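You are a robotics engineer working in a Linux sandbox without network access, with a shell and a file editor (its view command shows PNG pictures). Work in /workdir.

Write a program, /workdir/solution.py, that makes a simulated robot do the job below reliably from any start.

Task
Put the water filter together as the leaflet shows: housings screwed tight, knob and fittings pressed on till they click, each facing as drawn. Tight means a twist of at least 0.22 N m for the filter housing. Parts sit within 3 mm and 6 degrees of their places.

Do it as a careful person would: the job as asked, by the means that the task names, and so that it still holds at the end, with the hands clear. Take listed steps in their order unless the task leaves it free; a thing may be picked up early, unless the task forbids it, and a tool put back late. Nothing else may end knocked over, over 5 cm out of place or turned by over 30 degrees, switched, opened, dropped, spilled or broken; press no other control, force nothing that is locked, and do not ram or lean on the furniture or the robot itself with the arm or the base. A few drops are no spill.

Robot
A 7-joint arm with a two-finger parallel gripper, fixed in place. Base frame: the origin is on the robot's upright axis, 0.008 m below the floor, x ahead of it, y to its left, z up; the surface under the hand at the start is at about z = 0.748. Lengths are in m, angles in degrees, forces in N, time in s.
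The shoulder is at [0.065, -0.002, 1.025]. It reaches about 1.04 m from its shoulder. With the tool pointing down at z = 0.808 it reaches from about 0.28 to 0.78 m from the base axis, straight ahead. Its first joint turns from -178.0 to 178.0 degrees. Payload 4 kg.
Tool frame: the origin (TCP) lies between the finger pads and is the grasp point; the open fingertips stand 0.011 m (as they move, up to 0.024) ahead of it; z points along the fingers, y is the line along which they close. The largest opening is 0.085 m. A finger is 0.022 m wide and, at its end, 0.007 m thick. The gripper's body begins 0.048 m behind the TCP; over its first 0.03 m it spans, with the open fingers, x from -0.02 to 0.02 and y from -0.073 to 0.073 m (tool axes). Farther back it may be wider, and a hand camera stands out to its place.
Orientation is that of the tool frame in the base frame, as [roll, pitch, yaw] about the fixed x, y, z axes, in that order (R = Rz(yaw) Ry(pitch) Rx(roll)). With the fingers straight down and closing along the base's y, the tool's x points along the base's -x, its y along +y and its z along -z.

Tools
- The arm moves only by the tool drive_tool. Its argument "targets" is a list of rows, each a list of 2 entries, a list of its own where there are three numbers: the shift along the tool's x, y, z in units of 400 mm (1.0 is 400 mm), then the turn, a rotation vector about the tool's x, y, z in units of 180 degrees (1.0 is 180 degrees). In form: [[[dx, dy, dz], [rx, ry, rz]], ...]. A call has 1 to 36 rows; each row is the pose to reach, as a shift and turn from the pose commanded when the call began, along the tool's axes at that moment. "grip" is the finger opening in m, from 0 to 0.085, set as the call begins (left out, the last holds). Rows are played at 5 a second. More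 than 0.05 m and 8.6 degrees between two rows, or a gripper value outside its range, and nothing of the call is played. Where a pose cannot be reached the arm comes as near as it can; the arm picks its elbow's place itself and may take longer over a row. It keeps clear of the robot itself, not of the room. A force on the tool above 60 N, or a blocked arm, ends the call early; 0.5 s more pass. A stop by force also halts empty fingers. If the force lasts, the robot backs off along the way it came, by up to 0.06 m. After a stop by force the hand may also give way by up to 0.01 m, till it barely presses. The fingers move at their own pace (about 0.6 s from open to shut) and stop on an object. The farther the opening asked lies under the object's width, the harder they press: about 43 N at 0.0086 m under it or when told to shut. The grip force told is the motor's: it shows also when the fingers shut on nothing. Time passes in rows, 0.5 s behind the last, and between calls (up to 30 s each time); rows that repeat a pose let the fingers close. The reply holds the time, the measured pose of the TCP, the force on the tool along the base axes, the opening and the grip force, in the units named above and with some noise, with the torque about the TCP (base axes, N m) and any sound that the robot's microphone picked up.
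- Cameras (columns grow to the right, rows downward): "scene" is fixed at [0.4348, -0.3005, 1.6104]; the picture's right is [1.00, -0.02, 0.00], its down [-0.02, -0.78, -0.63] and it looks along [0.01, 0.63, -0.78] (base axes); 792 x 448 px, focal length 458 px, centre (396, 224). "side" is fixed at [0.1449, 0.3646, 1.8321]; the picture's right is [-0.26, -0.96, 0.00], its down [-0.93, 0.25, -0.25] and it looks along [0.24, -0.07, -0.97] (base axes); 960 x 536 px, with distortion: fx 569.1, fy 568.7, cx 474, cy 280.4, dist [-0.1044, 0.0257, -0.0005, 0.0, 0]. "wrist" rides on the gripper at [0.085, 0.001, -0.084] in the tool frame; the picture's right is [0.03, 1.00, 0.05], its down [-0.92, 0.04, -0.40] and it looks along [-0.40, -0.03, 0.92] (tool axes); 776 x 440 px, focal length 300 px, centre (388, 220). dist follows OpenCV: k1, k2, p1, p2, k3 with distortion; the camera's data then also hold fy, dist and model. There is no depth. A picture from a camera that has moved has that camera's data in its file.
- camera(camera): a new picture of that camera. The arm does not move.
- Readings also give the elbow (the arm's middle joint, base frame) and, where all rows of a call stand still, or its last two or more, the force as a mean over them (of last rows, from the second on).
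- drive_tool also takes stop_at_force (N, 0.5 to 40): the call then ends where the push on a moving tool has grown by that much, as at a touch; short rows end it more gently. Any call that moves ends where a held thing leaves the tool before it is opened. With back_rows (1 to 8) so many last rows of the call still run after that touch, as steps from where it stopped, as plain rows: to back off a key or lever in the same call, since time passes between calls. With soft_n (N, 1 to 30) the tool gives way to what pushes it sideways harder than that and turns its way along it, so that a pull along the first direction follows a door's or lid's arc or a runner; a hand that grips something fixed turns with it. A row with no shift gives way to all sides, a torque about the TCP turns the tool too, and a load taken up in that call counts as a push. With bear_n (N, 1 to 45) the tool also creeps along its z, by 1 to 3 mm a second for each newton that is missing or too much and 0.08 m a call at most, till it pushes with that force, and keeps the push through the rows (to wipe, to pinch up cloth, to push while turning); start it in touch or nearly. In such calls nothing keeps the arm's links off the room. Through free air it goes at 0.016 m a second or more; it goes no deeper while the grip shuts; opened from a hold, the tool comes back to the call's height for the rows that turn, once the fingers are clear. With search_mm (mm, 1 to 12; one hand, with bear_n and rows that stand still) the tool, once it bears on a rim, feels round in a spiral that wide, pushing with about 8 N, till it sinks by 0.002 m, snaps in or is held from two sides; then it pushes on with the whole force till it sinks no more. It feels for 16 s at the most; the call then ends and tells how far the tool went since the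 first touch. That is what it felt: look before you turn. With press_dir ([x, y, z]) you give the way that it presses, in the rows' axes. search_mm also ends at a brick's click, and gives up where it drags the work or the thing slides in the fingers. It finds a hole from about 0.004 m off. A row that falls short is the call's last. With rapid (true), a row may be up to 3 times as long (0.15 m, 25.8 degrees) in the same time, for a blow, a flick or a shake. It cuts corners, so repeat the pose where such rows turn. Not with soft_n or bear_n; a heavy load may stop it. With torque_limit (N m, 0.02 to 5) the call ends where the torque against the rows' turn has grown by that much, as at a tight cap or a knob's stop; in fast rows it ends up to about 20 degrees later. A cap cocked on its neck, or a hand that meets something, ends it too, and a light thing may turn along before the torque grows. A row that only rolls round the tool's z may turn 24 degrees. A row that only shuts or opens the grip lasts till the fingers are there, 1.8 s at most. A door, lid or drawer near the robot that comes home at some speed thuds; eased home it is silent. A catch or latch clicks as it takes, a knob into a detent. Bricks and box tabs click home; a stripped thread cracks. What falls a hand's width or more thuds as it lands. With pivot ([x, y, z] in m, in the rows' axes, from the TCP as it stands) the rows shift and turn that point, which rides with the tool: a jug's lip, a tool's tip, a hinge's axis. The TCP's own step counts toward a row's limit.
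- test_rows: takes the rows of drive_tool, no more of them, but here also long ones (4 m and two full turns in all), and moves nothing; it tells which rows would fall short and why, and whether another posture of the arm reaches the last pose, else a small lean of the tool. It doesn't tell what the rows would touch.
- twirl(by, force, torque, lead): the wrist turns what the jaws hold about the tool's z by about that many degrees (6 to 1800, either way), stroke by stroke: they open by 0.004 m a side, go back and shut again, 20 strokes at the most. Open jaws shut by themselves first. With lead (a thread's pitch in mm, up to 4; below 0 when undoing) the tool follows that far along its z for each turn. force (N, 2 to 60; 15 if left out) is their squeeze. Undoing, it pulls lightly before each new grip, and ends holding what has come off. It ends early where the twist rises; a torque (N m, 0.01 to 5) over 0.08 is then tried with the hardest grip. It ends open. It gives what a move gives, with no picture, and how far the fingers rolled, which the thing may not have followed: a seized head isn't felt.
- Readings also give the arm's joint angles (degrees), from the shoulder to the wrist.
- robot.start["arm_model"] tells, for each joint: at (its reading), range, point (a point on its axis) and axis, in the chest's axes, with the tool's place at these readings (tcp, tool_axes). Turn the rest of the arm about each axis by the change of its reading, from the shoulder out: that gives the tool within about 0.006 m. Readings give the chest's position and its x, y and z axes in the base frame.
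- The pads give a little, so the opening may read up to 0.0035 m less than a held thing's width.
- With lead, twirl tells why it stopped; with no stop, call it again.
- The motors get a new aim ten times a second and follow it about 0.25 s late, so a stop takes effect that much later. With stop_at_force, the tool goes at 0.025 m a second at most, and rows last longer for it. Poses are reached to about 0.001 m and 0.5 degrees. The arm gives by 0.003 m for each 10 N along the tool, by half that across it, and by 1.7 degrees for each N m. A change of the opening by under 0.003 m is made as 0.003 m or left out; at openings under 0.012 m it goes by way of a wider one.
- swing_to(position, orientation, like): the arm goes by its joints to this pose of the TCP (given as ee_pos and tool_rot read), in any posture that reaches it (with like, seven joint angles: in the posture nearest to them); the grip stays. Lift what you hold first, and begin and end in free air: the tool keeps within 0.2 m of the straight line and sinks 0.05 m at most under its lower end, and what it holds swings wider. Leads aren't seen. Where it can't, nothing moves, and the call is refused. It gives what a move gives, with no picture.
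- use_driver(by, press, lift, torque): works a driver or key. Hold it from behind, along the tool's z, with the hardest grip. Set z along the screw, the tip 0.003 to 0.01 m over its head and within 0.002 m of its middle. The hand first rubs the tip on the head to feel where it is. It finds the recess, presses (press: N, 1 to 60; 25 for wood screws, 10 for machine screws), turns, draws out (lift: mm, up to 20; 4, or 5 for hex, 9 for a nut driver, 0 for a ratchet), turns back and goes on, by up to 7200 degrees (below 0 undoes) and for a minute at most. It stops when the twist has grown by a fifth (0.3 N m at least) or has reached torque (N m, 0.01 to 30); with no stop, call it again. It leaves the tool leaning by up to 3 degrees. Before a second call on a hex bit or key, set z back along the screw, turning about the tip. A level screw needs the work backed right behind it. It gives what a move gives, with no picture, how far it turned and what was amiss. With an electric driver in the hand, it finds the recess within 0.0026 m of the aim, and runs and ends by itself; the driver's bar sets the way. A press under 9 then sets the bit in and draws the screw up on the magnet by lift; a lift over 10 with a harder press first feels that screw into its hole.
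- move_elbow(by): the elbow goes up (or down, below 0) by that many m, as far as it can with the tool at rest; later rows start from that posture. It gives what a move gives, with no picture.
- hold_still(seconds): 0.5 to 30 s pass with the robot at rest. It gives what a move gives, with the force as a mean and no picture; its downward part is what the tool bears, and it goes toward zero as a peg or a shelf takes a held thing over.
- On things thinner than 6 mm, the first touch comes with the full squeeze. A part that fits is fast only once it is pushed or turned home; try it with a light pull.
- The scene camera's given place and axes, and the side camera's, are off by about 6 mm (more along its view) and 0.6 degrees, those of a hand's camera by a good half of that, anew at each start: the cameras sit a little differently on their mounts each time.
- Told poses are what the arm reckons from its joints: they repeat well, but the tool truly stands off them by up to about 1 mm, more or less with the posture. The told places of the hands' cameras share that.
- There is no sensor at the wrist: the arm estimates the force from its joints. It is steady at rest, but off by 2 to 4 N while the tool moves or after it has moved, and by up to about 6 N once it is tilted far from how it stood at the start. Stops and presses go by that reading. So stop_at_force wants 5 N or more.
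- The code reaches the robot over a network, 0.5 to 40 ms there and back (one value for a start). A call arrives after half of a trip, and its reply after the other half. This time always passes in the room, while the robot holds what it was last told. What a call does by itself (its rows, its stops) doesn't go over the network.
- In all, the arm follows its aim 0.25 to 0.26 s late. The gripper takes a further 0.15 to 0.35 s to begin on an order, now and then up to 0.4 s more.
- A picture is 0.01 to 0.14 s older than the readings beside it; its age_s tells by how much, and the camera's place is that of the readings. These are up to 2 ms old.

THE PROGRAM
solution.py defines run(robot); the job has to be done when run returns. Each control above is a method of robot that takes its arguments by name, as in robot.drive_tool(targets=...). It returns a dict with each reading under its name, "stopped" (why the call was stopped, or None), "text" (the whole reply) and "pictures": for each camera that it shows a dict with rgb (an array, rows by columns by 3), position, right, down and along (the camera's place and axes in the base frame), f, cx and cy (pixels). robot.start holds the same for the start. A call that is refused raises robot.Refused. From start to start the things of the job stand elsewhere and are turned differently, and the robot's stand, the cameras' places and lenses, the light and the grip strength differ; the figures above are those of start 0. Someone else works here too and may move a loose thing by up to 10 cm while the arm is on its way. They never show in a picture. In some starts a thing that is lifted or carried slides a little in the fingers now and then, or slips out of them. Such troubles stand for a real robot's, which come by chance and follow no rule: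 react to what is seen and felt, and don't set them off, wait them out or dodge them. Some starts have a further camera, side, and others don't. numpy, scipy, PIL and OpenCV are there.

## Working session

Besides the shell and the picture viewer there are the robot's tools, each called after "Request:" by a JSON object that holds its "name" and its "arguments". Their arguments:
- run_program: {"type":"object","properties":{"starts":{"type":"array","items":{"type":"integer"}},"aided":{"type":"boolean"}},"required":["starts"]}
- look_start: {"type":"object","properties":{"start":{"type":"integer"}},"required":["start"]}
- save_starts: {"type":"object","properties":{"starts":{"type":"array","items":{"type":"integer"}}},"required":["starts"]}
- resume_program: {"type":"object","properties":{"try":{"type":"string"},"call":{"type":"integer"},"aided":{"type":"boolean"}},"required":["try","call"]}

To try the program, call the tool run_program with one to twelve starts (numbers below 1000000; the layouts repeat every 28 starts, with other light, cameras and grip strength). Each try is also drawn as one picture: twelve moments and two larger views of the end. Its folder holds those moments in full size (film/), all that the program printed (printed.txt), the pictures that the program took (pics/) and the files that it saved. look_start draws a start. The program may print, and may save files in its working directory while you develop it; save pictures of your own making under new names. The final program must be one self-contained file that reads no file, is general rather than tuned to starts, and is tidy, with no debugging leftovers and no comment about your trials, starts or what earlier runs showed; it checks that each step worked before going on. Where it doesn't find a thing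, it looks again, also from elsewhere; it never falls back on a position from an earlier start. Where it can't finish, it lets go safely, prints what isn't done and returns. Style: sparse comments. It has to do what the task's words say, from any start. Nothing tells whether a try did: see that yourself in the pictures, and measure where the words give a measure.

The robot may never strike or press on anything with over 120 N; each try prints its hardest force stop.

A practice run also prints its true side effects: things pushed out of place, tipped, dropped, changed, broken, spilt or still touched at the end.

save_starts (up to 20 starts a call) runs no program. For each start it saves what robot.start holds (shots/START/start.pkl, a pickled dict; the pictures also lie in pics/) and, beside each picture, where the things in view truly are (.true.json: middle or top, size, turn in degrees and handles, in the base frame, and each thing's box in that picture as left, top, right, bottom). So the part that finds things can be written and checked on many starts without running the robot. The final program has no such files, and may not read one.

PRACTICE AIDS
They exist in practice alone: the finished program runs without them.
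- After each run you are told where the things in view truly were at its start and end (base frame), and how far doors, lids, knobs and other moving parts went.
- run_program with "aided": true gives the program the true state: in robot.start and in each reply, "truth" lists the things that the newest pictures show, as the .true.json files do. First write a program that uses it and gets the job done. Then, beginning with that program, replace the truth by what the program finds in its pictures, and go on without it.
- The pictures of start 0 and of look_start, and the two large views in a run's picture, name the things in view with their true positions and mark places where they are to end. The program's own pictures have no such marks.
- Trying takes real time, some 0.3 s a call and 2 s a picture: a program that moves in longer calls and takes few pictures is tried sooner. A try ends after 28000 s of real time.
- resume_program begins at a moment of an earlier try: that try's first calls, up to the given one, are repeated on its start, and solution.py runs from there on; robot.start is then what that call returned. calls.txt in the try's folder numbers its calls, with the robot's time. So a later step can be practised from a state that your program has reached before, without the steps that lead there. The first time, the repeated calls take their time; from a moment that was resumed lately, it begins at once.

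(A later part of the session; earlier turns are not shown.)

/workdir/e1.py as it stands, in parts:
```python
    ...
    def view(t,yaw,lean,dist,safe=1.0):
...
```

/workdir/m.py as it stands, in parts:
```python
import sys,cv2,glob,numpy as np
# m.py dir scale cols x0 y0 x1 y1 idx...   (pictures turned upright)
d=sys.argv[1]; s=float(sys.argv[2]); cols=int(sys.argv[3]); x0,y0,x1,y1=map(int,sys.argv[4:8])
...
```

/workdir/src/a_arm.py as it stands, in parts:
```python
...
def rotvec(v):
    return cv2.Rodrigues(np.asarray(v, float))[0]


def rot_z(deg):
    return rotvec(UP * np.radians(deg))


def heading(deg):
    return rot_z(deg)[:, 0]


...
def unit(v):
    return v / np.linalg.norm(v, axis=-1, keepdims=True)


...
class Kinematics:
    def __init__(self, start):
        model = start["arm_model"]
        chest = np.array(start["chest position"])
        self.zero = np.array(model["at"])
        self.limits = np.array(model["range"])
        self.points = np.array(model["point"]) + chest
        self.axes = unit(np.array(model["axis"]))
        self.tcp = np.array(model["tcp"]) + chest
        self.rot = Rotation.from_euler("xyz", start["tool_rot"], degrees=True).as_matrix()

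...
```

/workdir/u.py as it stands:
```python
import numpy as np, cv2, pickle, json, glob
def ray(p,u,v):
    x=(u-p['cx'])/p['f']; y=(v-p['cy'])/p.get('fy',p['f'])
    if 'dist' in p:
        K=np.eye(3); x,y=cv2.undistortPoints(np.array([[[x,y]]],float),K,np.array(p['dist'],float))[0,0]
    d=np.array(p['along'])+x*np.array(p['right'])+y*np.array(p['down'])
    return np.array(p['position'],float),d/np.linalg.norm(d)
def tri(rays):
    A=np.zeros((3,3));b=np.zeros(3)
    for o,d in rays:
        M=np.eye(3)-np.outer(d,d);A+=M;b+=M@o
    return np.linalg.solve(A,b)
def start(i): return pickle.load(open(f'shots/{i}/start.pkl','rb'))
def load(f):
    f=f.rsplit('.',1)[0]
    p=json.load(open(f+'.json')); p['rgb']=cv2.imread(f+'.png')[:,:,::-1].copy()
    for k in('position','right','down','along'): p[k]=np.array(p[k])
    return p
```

View /workdir/v/z.png

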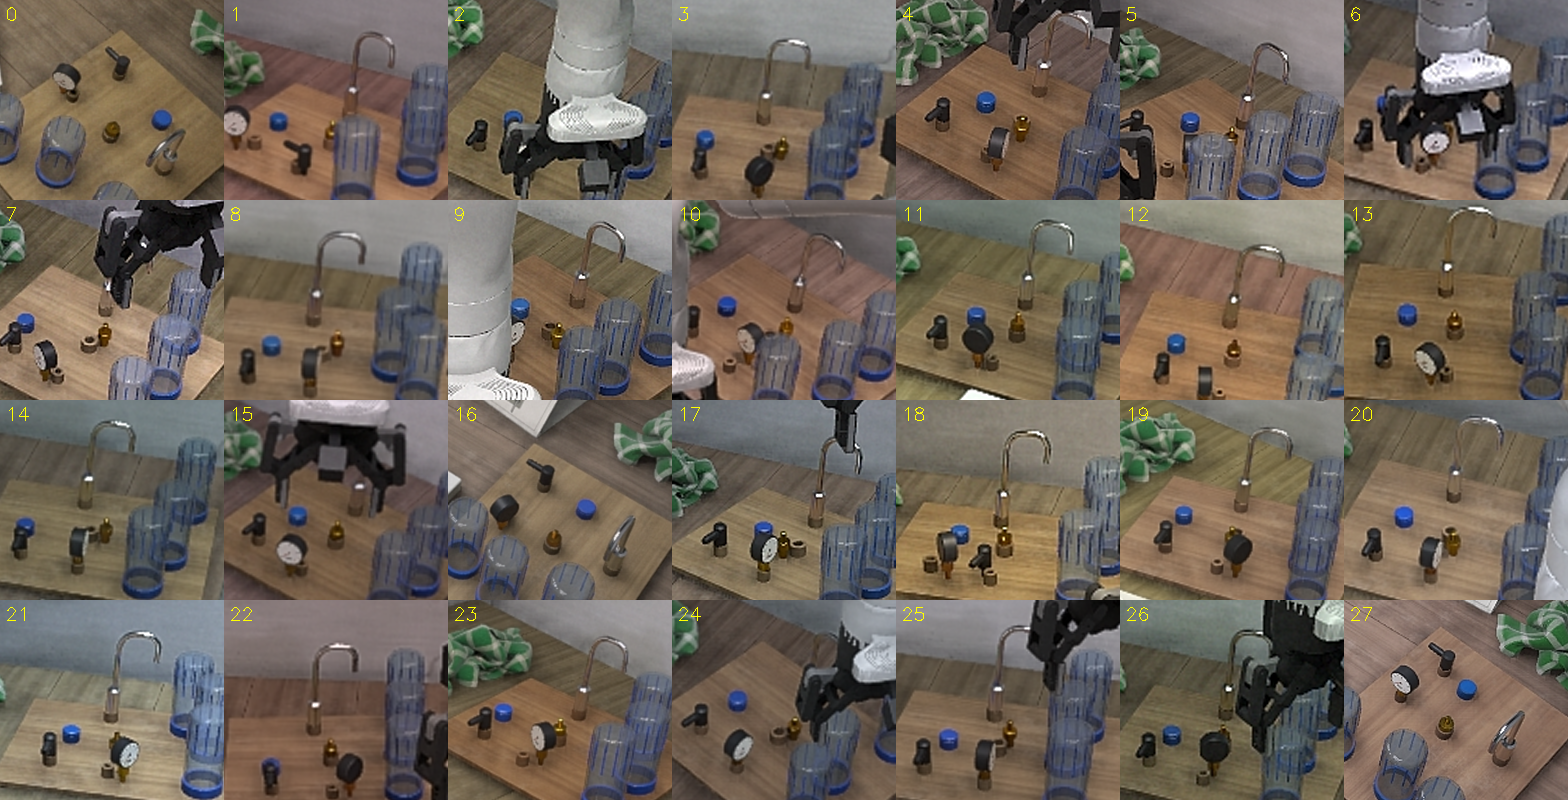

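```bash
cd /workdir; cat > src/b_vision.py <<'E'


def fingertip_reach(width):
    """How far the fingertips stand ahead of the TCP at this opening."""
    return float(np.interp(width, [0, 0.02, 0.04, 0.06, 0.085], [0.0243, 0.0238, 0.0218, 0.0182, 0.011]))


def box_corners(x, y, z):
    return np.array([[i, j, k] for i in x for j in y for k in z], float)


def finger_boxes(width):
    tip, half = fingertip_reach(width), width / 2
    boxes = [box_corners((-0.0125, 0.0125), (half - 0.001, half + 0.009), (tip - 0.04, tip + 0.001)),
             box_corners((-0.0125, 0.0125), (half, half + 0.02), (tip - 0.04, tip - 0.012)),
             box_corners((-0.021, 0.021), (0, half + 0.05), (-0.06, tip - 0.04))]
    return boxes + [box * [1, -1, 1] for box in boxes]


class View:
    """A picture with its camera. mount is the shared correction (shift, turn) in the camera's axes."""

    def __init__(self, picture, mount=None, hand=None):
        self.rgb = picture["rgb"].astype(np.float32)
        self.told_eye = np.array(picture["position"], float)
        u, _, vt = np.linalg.svd(np.array([picture[k] for k in ("right", "down", "along")]).T)
        self.told_axes = u @ vt
        self.focal = np.array([picture["f"], picture.get("fy", picture["f"])])
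        self.centre = np.array([picture["cx"], picture["cy"]]) - 0.5
        self.dist = np.array(picture.get("dist", np.zeros(5)), float)
        self.mount = np.zeros(6) if mount is None else mount
        self.hand = hand
        self.cache = {}

    @property
    def eye(self):
        return self.told_eye + self.told_axes @ self.mount[:3]

    @property
    def axes(self):
        return self.told_axes @ rotvec(self.mount[3:])

    def project(self, points):
        local = (points - self.eye) @ self.axes
        flat = local[..., :2] / np.maximum(local[..., 2:], 1e-3)
        if self.dist.any():
            r2 = np.minimum((flat ** 2).sum(-1, keepdims=True), 2.0)
            flat = flat * (1 + self.dist[0] * r2 + self.dist[1] * r2 ** 2)
        return flat * self.focal + self.centre

    def rays(self, pixels):
        flat = (np.asarray(pixels, float) - self.centre) / self.focal
        if self.dist.any():
            flat = cv2.undistortPoints(flat.reshape(-1, 1, 2), np.eye(3), self.dist).reshape(flat.shape)
        return unit(np.concatenate([flat, np.ones_like(flat[..., :1])], -1) @ self.axes.T)

    def on_plane(self, pixels, z):
        rays = self.rays(pixels)
        return self.eye + rays * (z - self.eye[2]) / np.minimum(rays[..., 2:], -1e-3)

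    @property
    def clear(self):
        """1 where the picture isn't covered by the fingers."""
        if "clear" not in self.cache:
            mask = np.zeros(self.rgb.shape[:2], np.uint8)
            mask[3:-3, 3:-3] = 1
            if self.hand:
                p, R, width = self.hand
                for box in finger_boxes(width):
                    cv2.fillConvexPoly(mask, cv2.convexHull(self.project(p + box @ R.T).astype(np.int32)), 0)
            self.cache["clear"] = cv2.erode(mask, np.ones((5, 5), np.uint8)).astype(np.float32)
        return self.cache["clear"]


def sample(image, pixels):
    flat = pixels.reshape(-1, 2).astype(np.float32)
    padded = np.vstack([flat, np.zeros((1024 - len(flat) % 1024, 2), np.float32)]).reshape(-1, 1024, 2)
    values = cv2.remap(image, padded, None, cv2.INTER_LINEAR)
    return values.reshape(-1, *image.shape[2:])[:len(flat)].reshape(pixels.shape[:-1] + image.shape[2:])


def rod(a, b, radius, edges="s", bore=0.0, end_radius=None):
    """A round solid from a to b in mm. edges: s sides, a and b the ends' rims, h the bore's rim at b."""
    a, b = (np.array([0, 0, e] if np.isscalar(e) else e, float) for e in (a, b))
    return a, b, radius, radius if end_radius is None else end_radius, bore, edges


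class Body:
    """A shape made of rods, with its place and size."""

    def __init__(self, shape, p, R, scale):
        self.shape, self.p, self.R, self.scale = shape, np.array(p, float), R, scale

    def world(self, local):
        return self.p + np.asarray(local) * (self.scale / 1000) @ self.R.T

    def local(self, world):
        return (world - self.p) @ self.R * (1000 / self.scale)

    def contains(self, world, margin):
        points = self.local(world)
        inside = np.zeros(points.shape[:-1], bool)
        for a, b, ra, rb, bore, _ in self.shape:
            length = np.linalg.norm(b - a)
            along = (points - a) @ (b - a) / length
            off = np.sqrt(np.maximum(((points - a) ** 2).sum(-1) - along ** 2, 0))
            radius = ra + (rb - ra) * np.clip(along / length, 0, 1)
            inside |= ((along > -margin) & (along < length + margin) & (off < radius + margin)
                       & (off >= (bore - margin if bore else 0)))
        return inside

    def outline(self, view, others=(), spacing=2.5):
        """The edge points (local mm) that this view sees, with their tangents."""
        eye = self.local(view.eye)
        points, tangents = [], []
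        for a, b, ra, rb, bore, edges in self.shape:
            axis = unit(b - a)
            across = (eye - a) - axis * ((eye - a) @ axis)
            u = unit(across + 1e-9)
            v = np.cross(axis, u)
            step = spacing * np.linalg.norm(eye - (a + b) / 2) / view.focal[0]
            for key, centre, radius in (("a", a, ra), ("b", b, rb), ("h", b, bore)):
                if key in edges:
                    angle = np.linspace(0, 2 * np.pi, max(8, int(2 * np.pi * radius / step)), endpoint=False)[:, None]
                    points.append(centre + radius * (np.cos(angle) * u + np.sin(angle) * v))
                    tangents.append(np.cos(angle) * v - np.sin(angle) * u)
            length = np.linalg.norm(b - a)
            cos = (ra + (rb - ra) * ((eye - a) @ axis) / length) / (np.linalg.norm(across) + 1e-9)
            if "s" in edges and abs(cos) < 0.95:
                count = max(1, round(length * np.linalg.norm(across) / np.linalg.norm(eye - (a + b) / 2) / step))
                t = (np.arange(count)[:, None] + 0.5) / count
                for side in (1, -1) if ra else (1,):
                    normal = cos * u + side * np.sqrt(1 - cos ** 2) * v
                    line = b - a + (rb - ra) * normal
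                    points.append(a + ra * normal + t * line)
                    tangents.append(np.tile(unit(line), (count, 1)))
        points, tangents = np.vstack(points), np.vstack(tangents)
        world = self.world(points)
        towards = unit(view.eye - world)[:, None]
        seen = ~self.contains(world[:, None] + towards * np.geomspace(5e-4, 0.12, 24)[:, None], -0.03).any(1)
        for other in others:
            steps = np.arange(0.003, np.linalg.norm(view.eye - self.p), 0.005)[:, None]
            seen &= ~other.contains(world[:, None] + towards * steps, 0.7).any(1)
        return points[seen], tangents[seen]


def project_edges(view, body, points, tangents):
    pixels = view.project(body.world(points))
    along = unit(view.project(body.world(points + 0.1 * tangents)) - pixels + 1e-12)
    return pixels, along[:, ::-1] * [1, -1]


def match_edges(view, body, reach, others=()):
    """Pairs outline points with the nearest strong edge: points, edge pixels, normals, weights."""
    points, tangents = body.outline(view, others)
    pixels, normals = project_edges(view, body, points, tangents)
    keep = sample(view.clear, pixels) > 0.99
    points, pixels, normals = points[keep], pixels[keep], normals[keep]
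    offsets = np.arange(-reach - 1.5, reach + 1.51, 0.5)
    line = pixels[:, None] + offsets[:, None] * normals[:, None]
    along = (normals[:, ::-1] * [1, -1])[:, None]
    profile = sum(sample(view.rgb, line + k * along) for k in (-1, 0, 1)) / 3
    slope = np.linalg.norm(profile[:, 2:] - profile[:, :-2], axis=-1) / np.sqrt(profile[:, 1:-1].mean((1, 2)) + 20)[:, None]
    left, mid, right = slope[:, :-2], slope[:, 1:-1], slope[:, 2:]
    offsets = offsets[2:-2]
    merit = np.sqrt(mid) * ((mid >= left) & (mid >= right)) * np.exp(-0.5 * (offsets / reach) ** 2)
    pick = np.arange(len(points)), merit.argmax(1)
    bend = np.minimum(left[pick] - 2 * mid[pick] + right[pick], -1e-6)
    shift = offsets[pick[1]] + np.clip(0.25 * (left[pick] - right[pick]) / bend, -0.5, 0.5)
    weights = np.clip((mid[pick] - 0.4) / 1.6, 0, 1) * (merit[pick] > 0)
    return points, pixels + shift[:, None] * normals, normals, weights


def edge_errors(view, body, match):
    points, pixels, normals, _ = match
    return ((view.project(body.world(points)) - pixels) * normals).sum(1)


def fit_edges(build, spread, views, reaches=(5, 3, 1.5), others=(), prior=None):
    """Finds the x for which the body build(x) lies on the pictures' edges; also gives the share that does."""
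    spread = np.asarray(spread, float)
    x = np.zeros(len(spread))
    for reach in reaches:
        matches = [match_edges(view, build(x * spread), reach, others) for view in views]

        def residuals(y):
            body = build(y * spread)
            errors = np.concatenate([edge_errors(v, body, m) for v, m in zip(views, matches)])
            soft = 0.25 * reach
            errors = np.sign(errors) * soft * np.sqrt(np.log1p((errors / soft) ** 2))
            return np.concatenate([errors * np.concatenate([m[3] for m in matches]), y, prior(body) if prior else []])

        x = least_squares(residuals, x, method="lm", xtol=1e-4, ftol=1e-4, max_nfev=25 * (len(x) + 1)).x
    body = build(x * spread)
    hits = np.concatenate([(np.abs(edge_errors(v, body, m)) < 0.8) * (m[3] > 0.2) for v, m in zip(views, matches)])
    return body, (hits.mean() if len(hits) > 15 else 0.0)
E
cat > dev.py <<'E'
import glob,json,pickle,time,sys
for _f in sorted(glob.glob('/workdir/src/[a-w]_*.py')): exec(compile(open(_f).read(),_f,'exec'))
import u
np.set_printoptions(suppress=True,linewidth=170)
def wviews(run,mount=None,width=0.085):
    fs=sorted(glob.glob(f'/workdir/runs/{run}*/pics/*wrist.png')); out=[]
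    st=int(fs[0].split('start')[1].split('/')[0]); s=u.start(st)
    v0=View(s['pictures']['wrist']); R0=Rotation.from_euler('xyz',s['tool_rot'],degrees=True).as_matrix()
    for f in fs:
        v=View(u.load(f),mount); R=v.told_axes@v0.told_axes.T@R0
        v.hand=(v.told_eye-R@R0.T@(v0.told_eye-s['ee_pos']),R,width); out.append(v)
    return out
def draw(views,bodies,size=380,cols=4,others=(),out='v/z.png',pad=10,centre=None,dots=True):
    ims=[]
    for k,v in enumerate(views):
        bs=bodies[k] if isinstance(bodies[0],list) else bodies
        px=np.vstack([v.project(b.world(b.outline(v,others)[0])) for b in bs]); ok=sample(v.clear,px)>0.99
        q=px[(px[:,0]>0)&(px[:,0]<v.rgb.shape[1])&(px[:,1]>0)&(px[:,1]<v.rgb.shape[0])]
        if len(q)==0: q=px
        lo,hi=q.min(0)-pad,q.max(0)+pad; s=size/(hi-lo).max(); c=(lo+hi)/2
        M=np.array([[-s,0,size/2+s*c[0]],[0,-s,size/2+s*c[1]]])
        im=cv2.warpAffine((255*(v.rgb[:,:,::-1]/255)**0.8).astype(np.uint8),M,(size,size),flags=cv2.INTER_CUBIC)
        if dots:
            for p,o in zip(px@M[:,:2].T+M[:,2],ok):
                if abs(p).max()<2000: cv2.circle(im,tuple((p*16).astype(int).tolist()),12,(0,255,0) if o else (255,0,255),-1,cv2.LINE_AA,4)
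        cv2.putText(im,str(getattr(v,'tag',k)),(3,14),0,0.45,(0,255,255),1); ims.append(im)
    cols=min(cols,len(ims))
    while len(ims)%cols: ims.append(ims[0]*0)
    cv2.imwrite(out,np.vstack([np.hstack(ims[k:k+cols]) for k in range(0,len(ims),cols)]))
E
cat > t1.py <<'E'
from dev import *
V=wviews('004')
B=Body([],[0.444,0.335,0.749],rot_z(-87),270/279)
def px(i,x,y,col,row): return np.array([548-1-(x-768*col)/2.4,310-1-(y-432*row)/2.4])
for n,i,x,y,c,r,z in [('valve',5,317,215,0,0,.792),('valve r',5,378,215,0,0,.792),('out',5,655,230,0,0,.792),('in',6,1025,244,1,0,.792),('gauge',6,1370,258,1,0,.792),('peg',7,369,627,0,1,.79),('rim',7,478,630,0,1,.789),('rimin',7,462,630,0,1,.789),('peg3',7,760,645,0,1,.79),('corner',5,738,362,0,0,.775),('corner',6,911,377,1,0,.775)]:
    print(n,B.local(V[i].on_plane(px(i,x,y,c,r),z)).round(1))
E
python3 t1.py
```

```text
valve [ 45.4 -41.5  44.4]
valve r [ 57.7 -41.1  44.4]
out [114.4 -42.   44.4]
in [-110.1  -40.8   44.4]
gauge [-40.6 -40.9  44.4]
peg [ 3.1 28.9 42.4]
rim [26.  29.5 41.3]
rimin [22.6 29.3 41.3]
peg3 [85.6 28.4 42.4]
corner [138.7 -67.1  26.9]
corner [-134.6  -67.2   26.9]
```

```bash
cd /workdir; cat >> dev.py <<'E'
def bundle(make,g,views,mount,free,reaches,fit_mount=True,per_view=0,others=()):
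    """g: dict of params; free: dict name->sigma"""
    names=list(free); sig=np.array([free[n] for n in names]); g0=dict(g); m0=mount.copy()
    ms=np.array([.004]*3+[.007]*3)*(1 if fit_mount else 1e-6); eyes=[v.told_eye.copy() for v in views]
    x=np.zeros(len(names)+6+(3*len(views) if per_view else 0))
    def setup(y):
        for n,s,k in zip(names,sig,y): g[n]=g0[n]+s*k
        mount[:]=m0+y[len(names):len(names)+6]*ms
        if per_view:
            for v,e,d in zip(views,eyes,y[len(names)+6:].reshape(-1,3)): v.told_eye=e+d*per_view
        return make(g)
    for reach in reaches:
        b=setup(x); M=[match_edges(v,b,reach,others) for v in views]; w=np.concatenate([m[3] for m in M])
        def res(y):
            b=setup(y); e=np.concatenate([edge_errors(v,b,m) for v,m in zip(views,M)]); s=.25*reach
            return np.r_[np.sign(e)*s*np.sqrt(np.log1p((e/s)**2))*w,y]
        x=least_squares(res,x,method='lm',xtol=1e-4,ftol=1e-4).x
    b=setup(x)
    print('med',[np.median(np.abs(edge_errors(v,b,m))).round(2).item() for v,m in zip(views,M)])
    if per_view: print('shift',(x[len(names)+6:].reshape(-1,3)*per_view*1000).round(2).tolist())
    print({n:round(float(g[n]),2) for n in names},'mount',(mount[:3]*1000).round(2),np.degrees(mount[3:]).round(2))
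    return b
E
cat > t1.py <<'E'
from dev import *
mount=np.zeros(6); V=wviews('004',mount)[1:9]
g=dict(x=444,y=335,z=749,yaw=-87,zp=28,zt=46,zc=42,py=-41,sy=29,ro=23,ri=19.5,rp=4.5,zpeg=42,L=139.5,W=69.3,L2=139.5,W2=69.3)
for i,(x,r,h) in enumerate(zip((-112,-42,43,112),(10.5,9,12.3,11.5),(4.5,3.5,6.5,5.5))): g.update({f'px{i}':x,f'pr{i}':r,f'ph{i}':h,f'pz{i}':46,f'py{i}':-41})
for i in range(3): g[f'sx{i}']=82*(i-1)
def make(g,full=0):
    sh=[rod((g[f'px{i}'],g[f'py{i}'],g['zp']),(g[f'px{i}'],g[f'py{i}'],g[f'pz{i}']),g[f'pr{i}'],'sab'+'h'*full,g[f'ph{i}']) for i in range(4)]
    if full:
        for i in range(3):
            c=(g[f'sx{i}'],g['sy'])
            sh+=[rod((*c,g['zp']),(*c,g['zc']),g['ro'],'sah',g['ri']),rod((*c,g['zp']),(*c,g['zpeg']),g['rp'],'sb')]
    return Body(sh,np.array([g['x'],g['y'],g['z']])/1000,rot_z(g['yaw']),270/279)
b=bundle(make,g,V,mount,dict(x=2,y=2,z=2,yaw=1),(12,10,8,6))
b=bundle(make,g,V,mount,{k:3 for k in g if k[:2] in('px','pr','pz','zp') or k[:2]=='py' and len(k)==3},(5,3,2))
b=bundle(lambda g:make(g,1),g,V,mount,{k:3 for k in g if k not in('x','y','z','yaw','py','zt','L','W','L2','W2')},(4,3,2,1.5))
b=bundle(lambda g:make(g,1),g,V,mount,{k:3 for k in g if k not in('x','y','z','yaw','py','zt','L','W','L2','W2')},(2,1.5),per_view=0.0003)
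draw(V,[b],size=520,cols=3)
E
time python3 t1.py
```

```text
med [0.69, 0.64, 0.71, 0.73, 0.78, 1.05, 1.03, 0.8]
{'x': 442.93, 'y': 334.74, 'z': 749.04, 'yaw': -87.08} mount [ 1.67  0.38 -3.  ] [ 0.44  0.09 -0.18]
med [0.56, 0.52, 0.61, 0.59, 0.54, 0.85, 0.96, 0.65]
{'zp': 28.0, 'zpeg': 42.0, 'px0': -112.0, 'pr0': 10.5, 'pz0': 46.0, 'py0': -41.0, 'px1': -42.0, 'pr1': 9.0, 'pz1': 46.0, 'py1': -41.0, 'px2': 43.0, 'pr2': 12.3, 'pz2': 46.0, 'py2': -41.0, 'px3': 112.0, 'pr3': 11.5, 'pz3': 46.0, 'py3': -41.0} mount [ 1.37  0.52 -3.  ] [ 0.47  0.18 -0.16]
med [0.66, 0.7, 0.78, 0.66, 0.59, 0.66, 0.89, 0.87]
{'zp': 28.0, 'zc': 42.0, 'sy': 29.0, 'ro': 23.0, 'ri': 19.5, 'rp': 4.5, 'zpeg': 42.0, 'px0': -112.0, 'pr0': 10.5, 'ph0': 4.5, 'pz0': 46.0, 'py0': -41.0, 'px1': -42.0, 'pr1': 9.0, 'ph1': 3.5, 'pz1': 46.0, 'py1': -41.0, 'px2': 43.0, 'pr2': 12.3, 'ph2': 6.5, 'pz2': 46.0, 'py2': -41.0, 'px3': 112.0, 'pr3': 11.5, 'ph3': 5.5, 'pz3': 46.0, 'py3': -41.0, 'sx0': -82.0, 'sx1': 0.0, 'sx2': 82.0} mount [ 2.22  1.95 -2.11] [ 1.05 -0.04 -0.28]
med [0.61, 0.5, 0.72, 0.63, 0.55, 0.56, 0.77, 0.65]
shift [[0.25, 0.21, 0.14], [-0.26, -0.4, -0.45], [-0.42, -0.2, 0.26], [-0.31, 0.12, 0.17], [0.01, 0.21, 0.05], [-0.0, -0.71, 0.07], [-0.75, -0.19, -0.34], [-0.54, 0.22, -0.08]]
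{'zp': 28.0, 'zc': 42.0, 'sy': 29.0, 'ro': 23.0, 'ri': 19.5, 'rp': 4.5, 'zpeg': 42.0, 'px0': -112.0, 'pr0': 10.5, 'ph0': 4.5, 'pz0': 46.0, 'py0': -41.0, 'px1': -42.0, 'pr1': 9.0, 'ph1': 3.5, 'pz1': 46.0, 'py1': -41.0, 'px2': 43.0, 'pr2': 12.3, 'ph2': 6.5, 'pz2': 46.0, 'py2': -41.0, 'px3': 112.0, 'pr3': 11.5, 'ph3': 5.5, 'pz3': 46.0, 'py3': -41.0, 'sx0': -82.0, 'sx1': 0.0, 'sx2': 82.0} mount [ 2.16  2.99 -1.79] [ 1.4  -0.04 -0.27]
real	0m3.045s
user	0m3.146s
sys	0m0.103s
```

```bash
cd /workdir; python3 - <<'E'
s=open('dev.py').read()
s=s.replace('''def bundle(''','''def attach(shape,pts):
    idx=np.full(len(pts),-1); T=np.zeros(len(pts)); H=np.zeros(len(pts),bool); N=np.zeros((len(pts),3))
    for k,(a,b,ra,rb,bore,e) in enumerate(shape):
        if not e: continue
        t=(pts-a)@(b-a)/((b-a)@(b-a)); d=pts-a-t[:,None]*(b-a); off=np.linalg.norm(d,axis=1)
        for h,r in ((0,ra+(rb-ra)*t),(1,bore)):
            m=(abs(off-r)<1e-4)&(t>-1e-6)&(t<1+1e-6)&(idx<0)
            idx[m]=k;T[m]=t[m];H[m]=h;N[m]=d[m]/(off[m,None]+1e-9)
    assert (idx>=0).all()
    def f(shape):
        A=np.array([r[0] for r in shape])[idx];B=np.array([r[1] for r in shape])[idx];R=np.array([r[2:5] for r in shape])[idx]
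        return A+(B-A)*T[:,None]+N*np.where(H,R[:,2],R[:,0]+(R[:,1]-R[:,0])*T)[:,None]
    return f
def bundle(''')
s=s.replace('''for m in M])
        def res''','''for m in M]); F=[attach(b.shape,m[0]) for m in M]
        def res''')
s=s.replace("edge_errors(v,b,m) for v,m in zip(views,M)","edge_errors(v,b,(f(b.shape),)+m[1:]) for v,m,f in zip(views,M,F)")
s=s.replace("edge_errors(v,b,m))).round(2).item() for v,m in zip(views,M)","edge_errors(v,b,(f(b.shape),)+m[1:]))).round(2).item() for v,m,f in zip(views,M,F)")
open('dev.py','w').write(s)
E
time python3 t1.py | tail -3
```

```text
med [0.13, 0.16, 0.19, 0.17, 0.16, 0.19, 0.16, 0.19]
shift [[0.05, 0.06, 0.26], [-0.03, -0.05, -0.05], [0.05, 0.07, 0.02], [-0.1, -0.02, -0.04], [-0.08, -0.03, 0.0], [0.05, -0.08, -0.04], [0.02, 0.1, -0.03], [0.04, -0.04, -0.11]]
{'zp': 28.9, 'zc': 43.02, 'sy': 29.98, 'ro': 23.61, 'ri': 19.7, 'rp': 4.73, 'zpeg': 42.54, 'px0': -113.26, 'pr0': 10.52, 'ph0': 4.86, 'pz0': 45.36, 'py0': -41.22, 'px1': -42.0, 'pr1': 9.44, 'ph1': 5.19, 'pz1': 46.05, 'py1': -41.24, 'px2': 42.73, 'pr2': 12.38, 'ph2': 8.08, 'pz2': 45.84, 'py2': -41.28, 'px3': 114.04, 'pr3': 11.48, 'ph3': 5.81, 'pz3': 45.36, 'py3': -41.23, 'sx0': -84.3, 'sx1': 0.37, 'sx2': 85.08} mount [ 2.55  0.49 -4.58] [ 0.47 -0.18 -0.23]
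real	0m4.040s
user	0m4.112s
sys	0m0.098s
```

View /workdir/v/z.png

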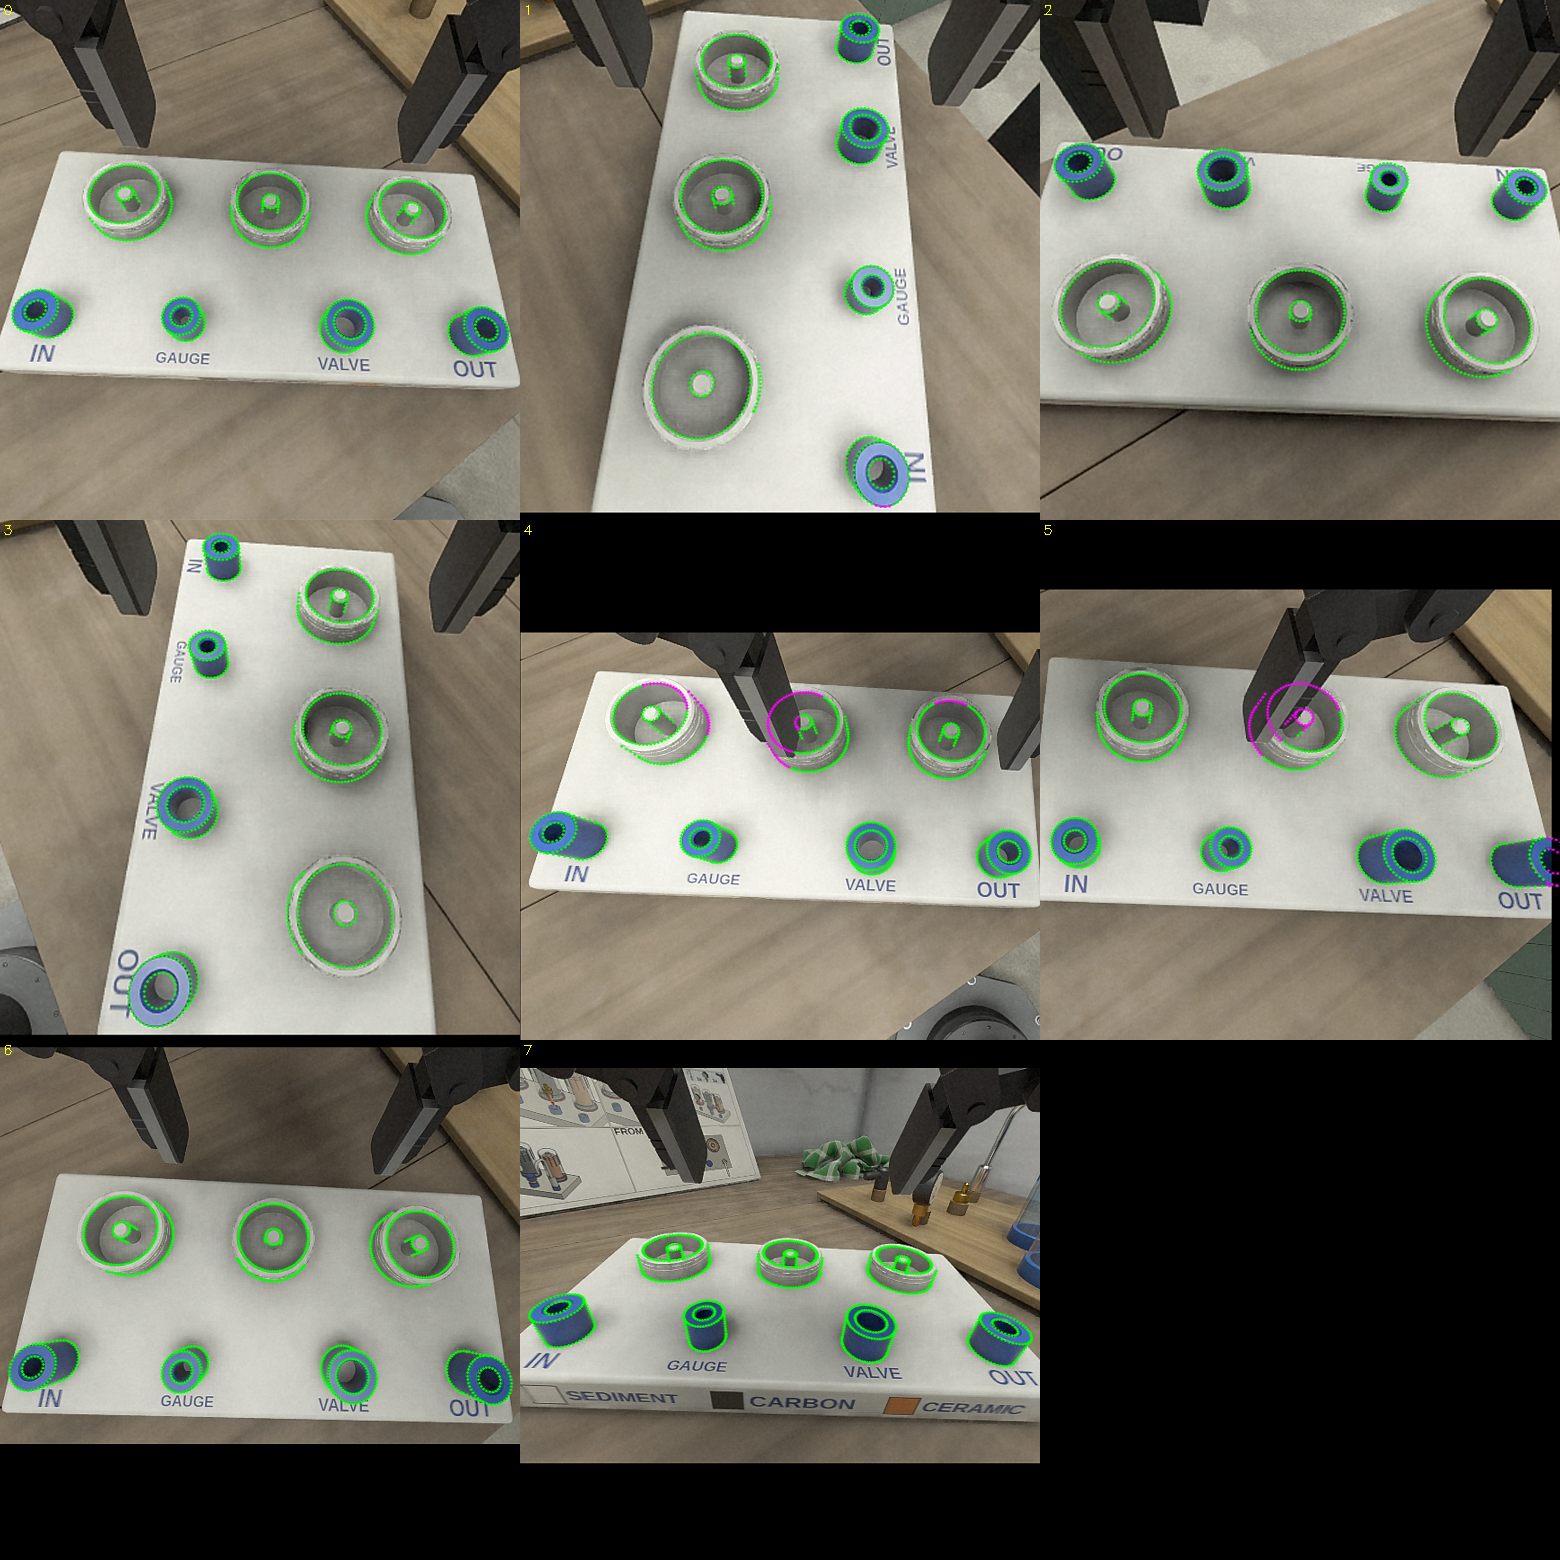

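```bash
cd /workdir; cat > t2.py <<'E'
from dev import *
mount=np.r_[np.array([2.55,0.49,-4.58])/1000,np.radians([0.47,-0.18,-0.23])]; V=wviews('004',mount)
def px(x,y): return np.array([638-1-(x%779)/1.9,330-1-(y%437)/1.9])
def p15(x,y): return np.array([775-x/1.6,439-y/1.6])
def T(*obs): return (u.tri([(V[i].eye,V[i].rays(p15(x,y) if i==15 else px(x,y))) for i,x,y in obs])*1000).round(1)
if __name__=='__main__':
  print('knobtop',T((9,375,82),(11,1071,308),(13,398,588),(15,460,515)))
  print('coretop',T((9,583,71),(11,1111,74),(13,571,559),(15,644,550)))
  print('coreshoulder',T((9,575,92),(11,1118,95),(13,568,583),(15,641,570)))
  print('elbowtop',T((9,387,281),(11,1357,247),(13,415,636),(14,1070,627)))
  print('barb',T((9,407,402),(11,1452,238),(13,434,727),(14,1029,707)))
  print('gaugefoot',T((13,674,766),(14,1302,807)))
  s=T((11,866,138),(13,484,484),(15,597,378)); print('spoutshoulder',s)
  v=V[15]; n=heading(125)
  for x,y in [(597,378),(589,432),(612,250),(640,200),(690,188),(740,197),(762,235),(748,290)]:
    r=v.rays(p15(x,y)); P=v.eye+r*((s/1000-v.eye)@n)/(r@n); print(((P*1000-s)@heading(-145)).round(1),(P[2]*1000-765).round(1))
E
python3 t2.py
```

```text
knobtop [745.1 139.5 779.5]
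coretop [667.5 119.1 803. ]
coreshoulder [667.4 119.6 790.7]
elbowtop [698.5 220.8 809.7]
barb [679.5 249.9 800.8]
gaugefoot [608.6 194.7 764.3]
spoutshoulder [727.5  68.3 816.2]
0.1 52.4
-2.9 16.7
3.9 116.1
12.9 135.9
30.1 141.2
48.2 139.0
59.4 125.4
59.3 102.0
```

```bash
cd /workdir; cat > t3.py <<'E'
from t2 import *
def pose(g): return np.array([g['x'],g['y'],g['z']])/1000,rotvec(np.radians([g.get('tx',0),g.get('ty',0),0]))@rot_z(g.get('yaw',0)),1.0
rows=[]
def do(name,shape,g,idx,first,fixed=('z',)):
    vs=[V[i] for i in idx]; mk=lambda g:Body(shape(g),*pose(g)); print(name)
    import io,contextlib
    with contextlib.redirect_stdout(io.StringIO()): bundle(mk,g,vs,mount,first,(5,3),False)
    b=bundle(mk,g,vs,mount,{k:(3 if k in('yaw','tx','ty') else 1.5) for k in g if k not in fixed},(3,2,1.5),False)
    draw(vs[-5:],[b],size=310,cols=5,pad=5); rows.append(cv2.imread('v/z.png'))
do('knob',lambda g:[rod(0,g['h1'],g['r'],'sab'),rod(g['h1'],g['h1']+1.2,g['r'],'',end_radius=g['r']-1.5)],dict(x=745.1,y=139.5,z=763,r=11.5,h1=15),[10,12,9,11,13,14,15],dict(x=2,y=2))
do('core',lambda g:[rod(0,14,6,''),rod(14,g['h1'],g['r'],'sb'),rod(g['h1'],g['h2'],g['r2'],'sb')],dict(x=667.4,y=119.9,z=765,r=9.5,h1=26,h2=38,r2=3,tx=0,ty=0),[10,12,9,11,13,14,15],dict(x=2,y=2,tx=3,ty=3))
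do('elbow',lambda g:[rod(0,14,4.2,''),rod(14,g['h1'],g['r'],'sb'),rod(g['h1'],g['h2'],g['r'],'b',end_radius=g['r2']),rod((-8,0,g['zb']),(-g['L'],0,g['zb']),g['rb'],'sb')],dict(x=698.5,y=220.8,z=765,yaw=-55,r=9,h1=42,h2=45,r2=7,zb=35,L=35,rb=5.3),[10,9,11,12,13,14],dict(x=2,y=2,yaw=3))
do('gauge',lambda g:[rod(0,g['h0'],g['r0'],'s'),rod(g['h0'],28,g['r1'],'sa'),rod((0,-g['t'],g['zc']),(0,g['t2'],g['zc']),g['r'],'sab')],dict(x=609.6,y=194.7,z=763,yaw=-36,r0=3.2,h0=14,r1=8,t=9,t2=9,zc=46.5,r=19.5),[10,9,11,12,13,14],dict(x=2,y=2,yaw=3))
def sp(g):
    arc=[(0,-g['R']*(1-np.cos(a)),g['h2']+g['R']*np.sin(a)) for a in np.linspace(0,np.pi,9)]+[(0,-2*g['R'],g['h3'])]
    return [rod(0,14,5.2,''),rod(14,g['h1'],g['r'],'sab'),rod(g['h1'],g['h1']+4,g['r'],'',end_radius=5),rod(g['h1']+4,g['h2'],g['r2'])]+[rod(a,b,g['r2']) for a,b in zip(arc[:-2],arc[1:])]+[rod(arc[-2],arc[-1],g['r2'],'sb')]
do('spout',sp,dict(x=729,y=69.3,z=765,yaw=-55,tx=1,ty=-1,r=10,h1=50,h2=113,h3=102,r2=4.5,R=28.5),[9,10,11,12,13,14,15],dict(x=2,y=2,yaw=3,tx=3,ty=3,R=2,h2=3))
cv2.imwrite('v/z.png',np.vstack(rows))
E
python3 t3.py | cut -d'}' -f1
```

```text
knob
med [0.2, 0.39, 0.21, 0.22, 0.34, 0.27, 0.23]
{'x': 745.89, 'y': 139.1, 'r': 12.85, 'h1': 17.16
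core
med [0.2, 0.38, 0.29, 0.32, 0.2, 0.24, 0.35]
{'x': 667.76, 'y': 119.72, 'r': 9.53, 'h1': 26.6, 'h2': 38.58, 'r2': 3.61, 'tx': 0.28, 'ty': -0.38
elbow
med [0.17, 0.32, 0.25, 0.37, 0.4, 0.25]
{'x': 699.2, 'y': 220.99, 'yaw': -54.85, 'r': 9.21, 'h1': 42.4, 'h2': 45.45, 'r2': 6.52, 'zb': 34.27, 'L': 34.33, 'rb': 5.09
gauge
med [0.35, 0.29, 0.34, 0.44, 0.19, 0.27]
{'x': 609.49, 'y': 194.58, 'yaw': -35.5, 'r0': 3.61, 'h0': 16.13, 'r1': 7.82, 't': 8.64, 't2': 7.51, 'zc': 47.51, 'r': 19.39
spout
med [0.36, nan, 0.34, 0.34, 0.24, 0.37, 0.35]
{'x': 732.47, 'y': 67.9, 'yaw': -54.43, 'tx': 2.28, 'ty': -3.06, 'r': 9.65, 'h1': 50.44, 'h2': 113.86, 'h3': 103.8, 'r2': 3.98, 'R': 28.34
numpy/_core/fromnumeric.py:3860: RuntimeWarning: Mean of empty slice.
  return _methods._mean(a, axis=axis, dtype=dtype,
numpy/_core/_methods.py:144: RuntimeWarning: invalid value encountered in scalar divide
  ret = ret.dtype.type(ret / rcount)
```

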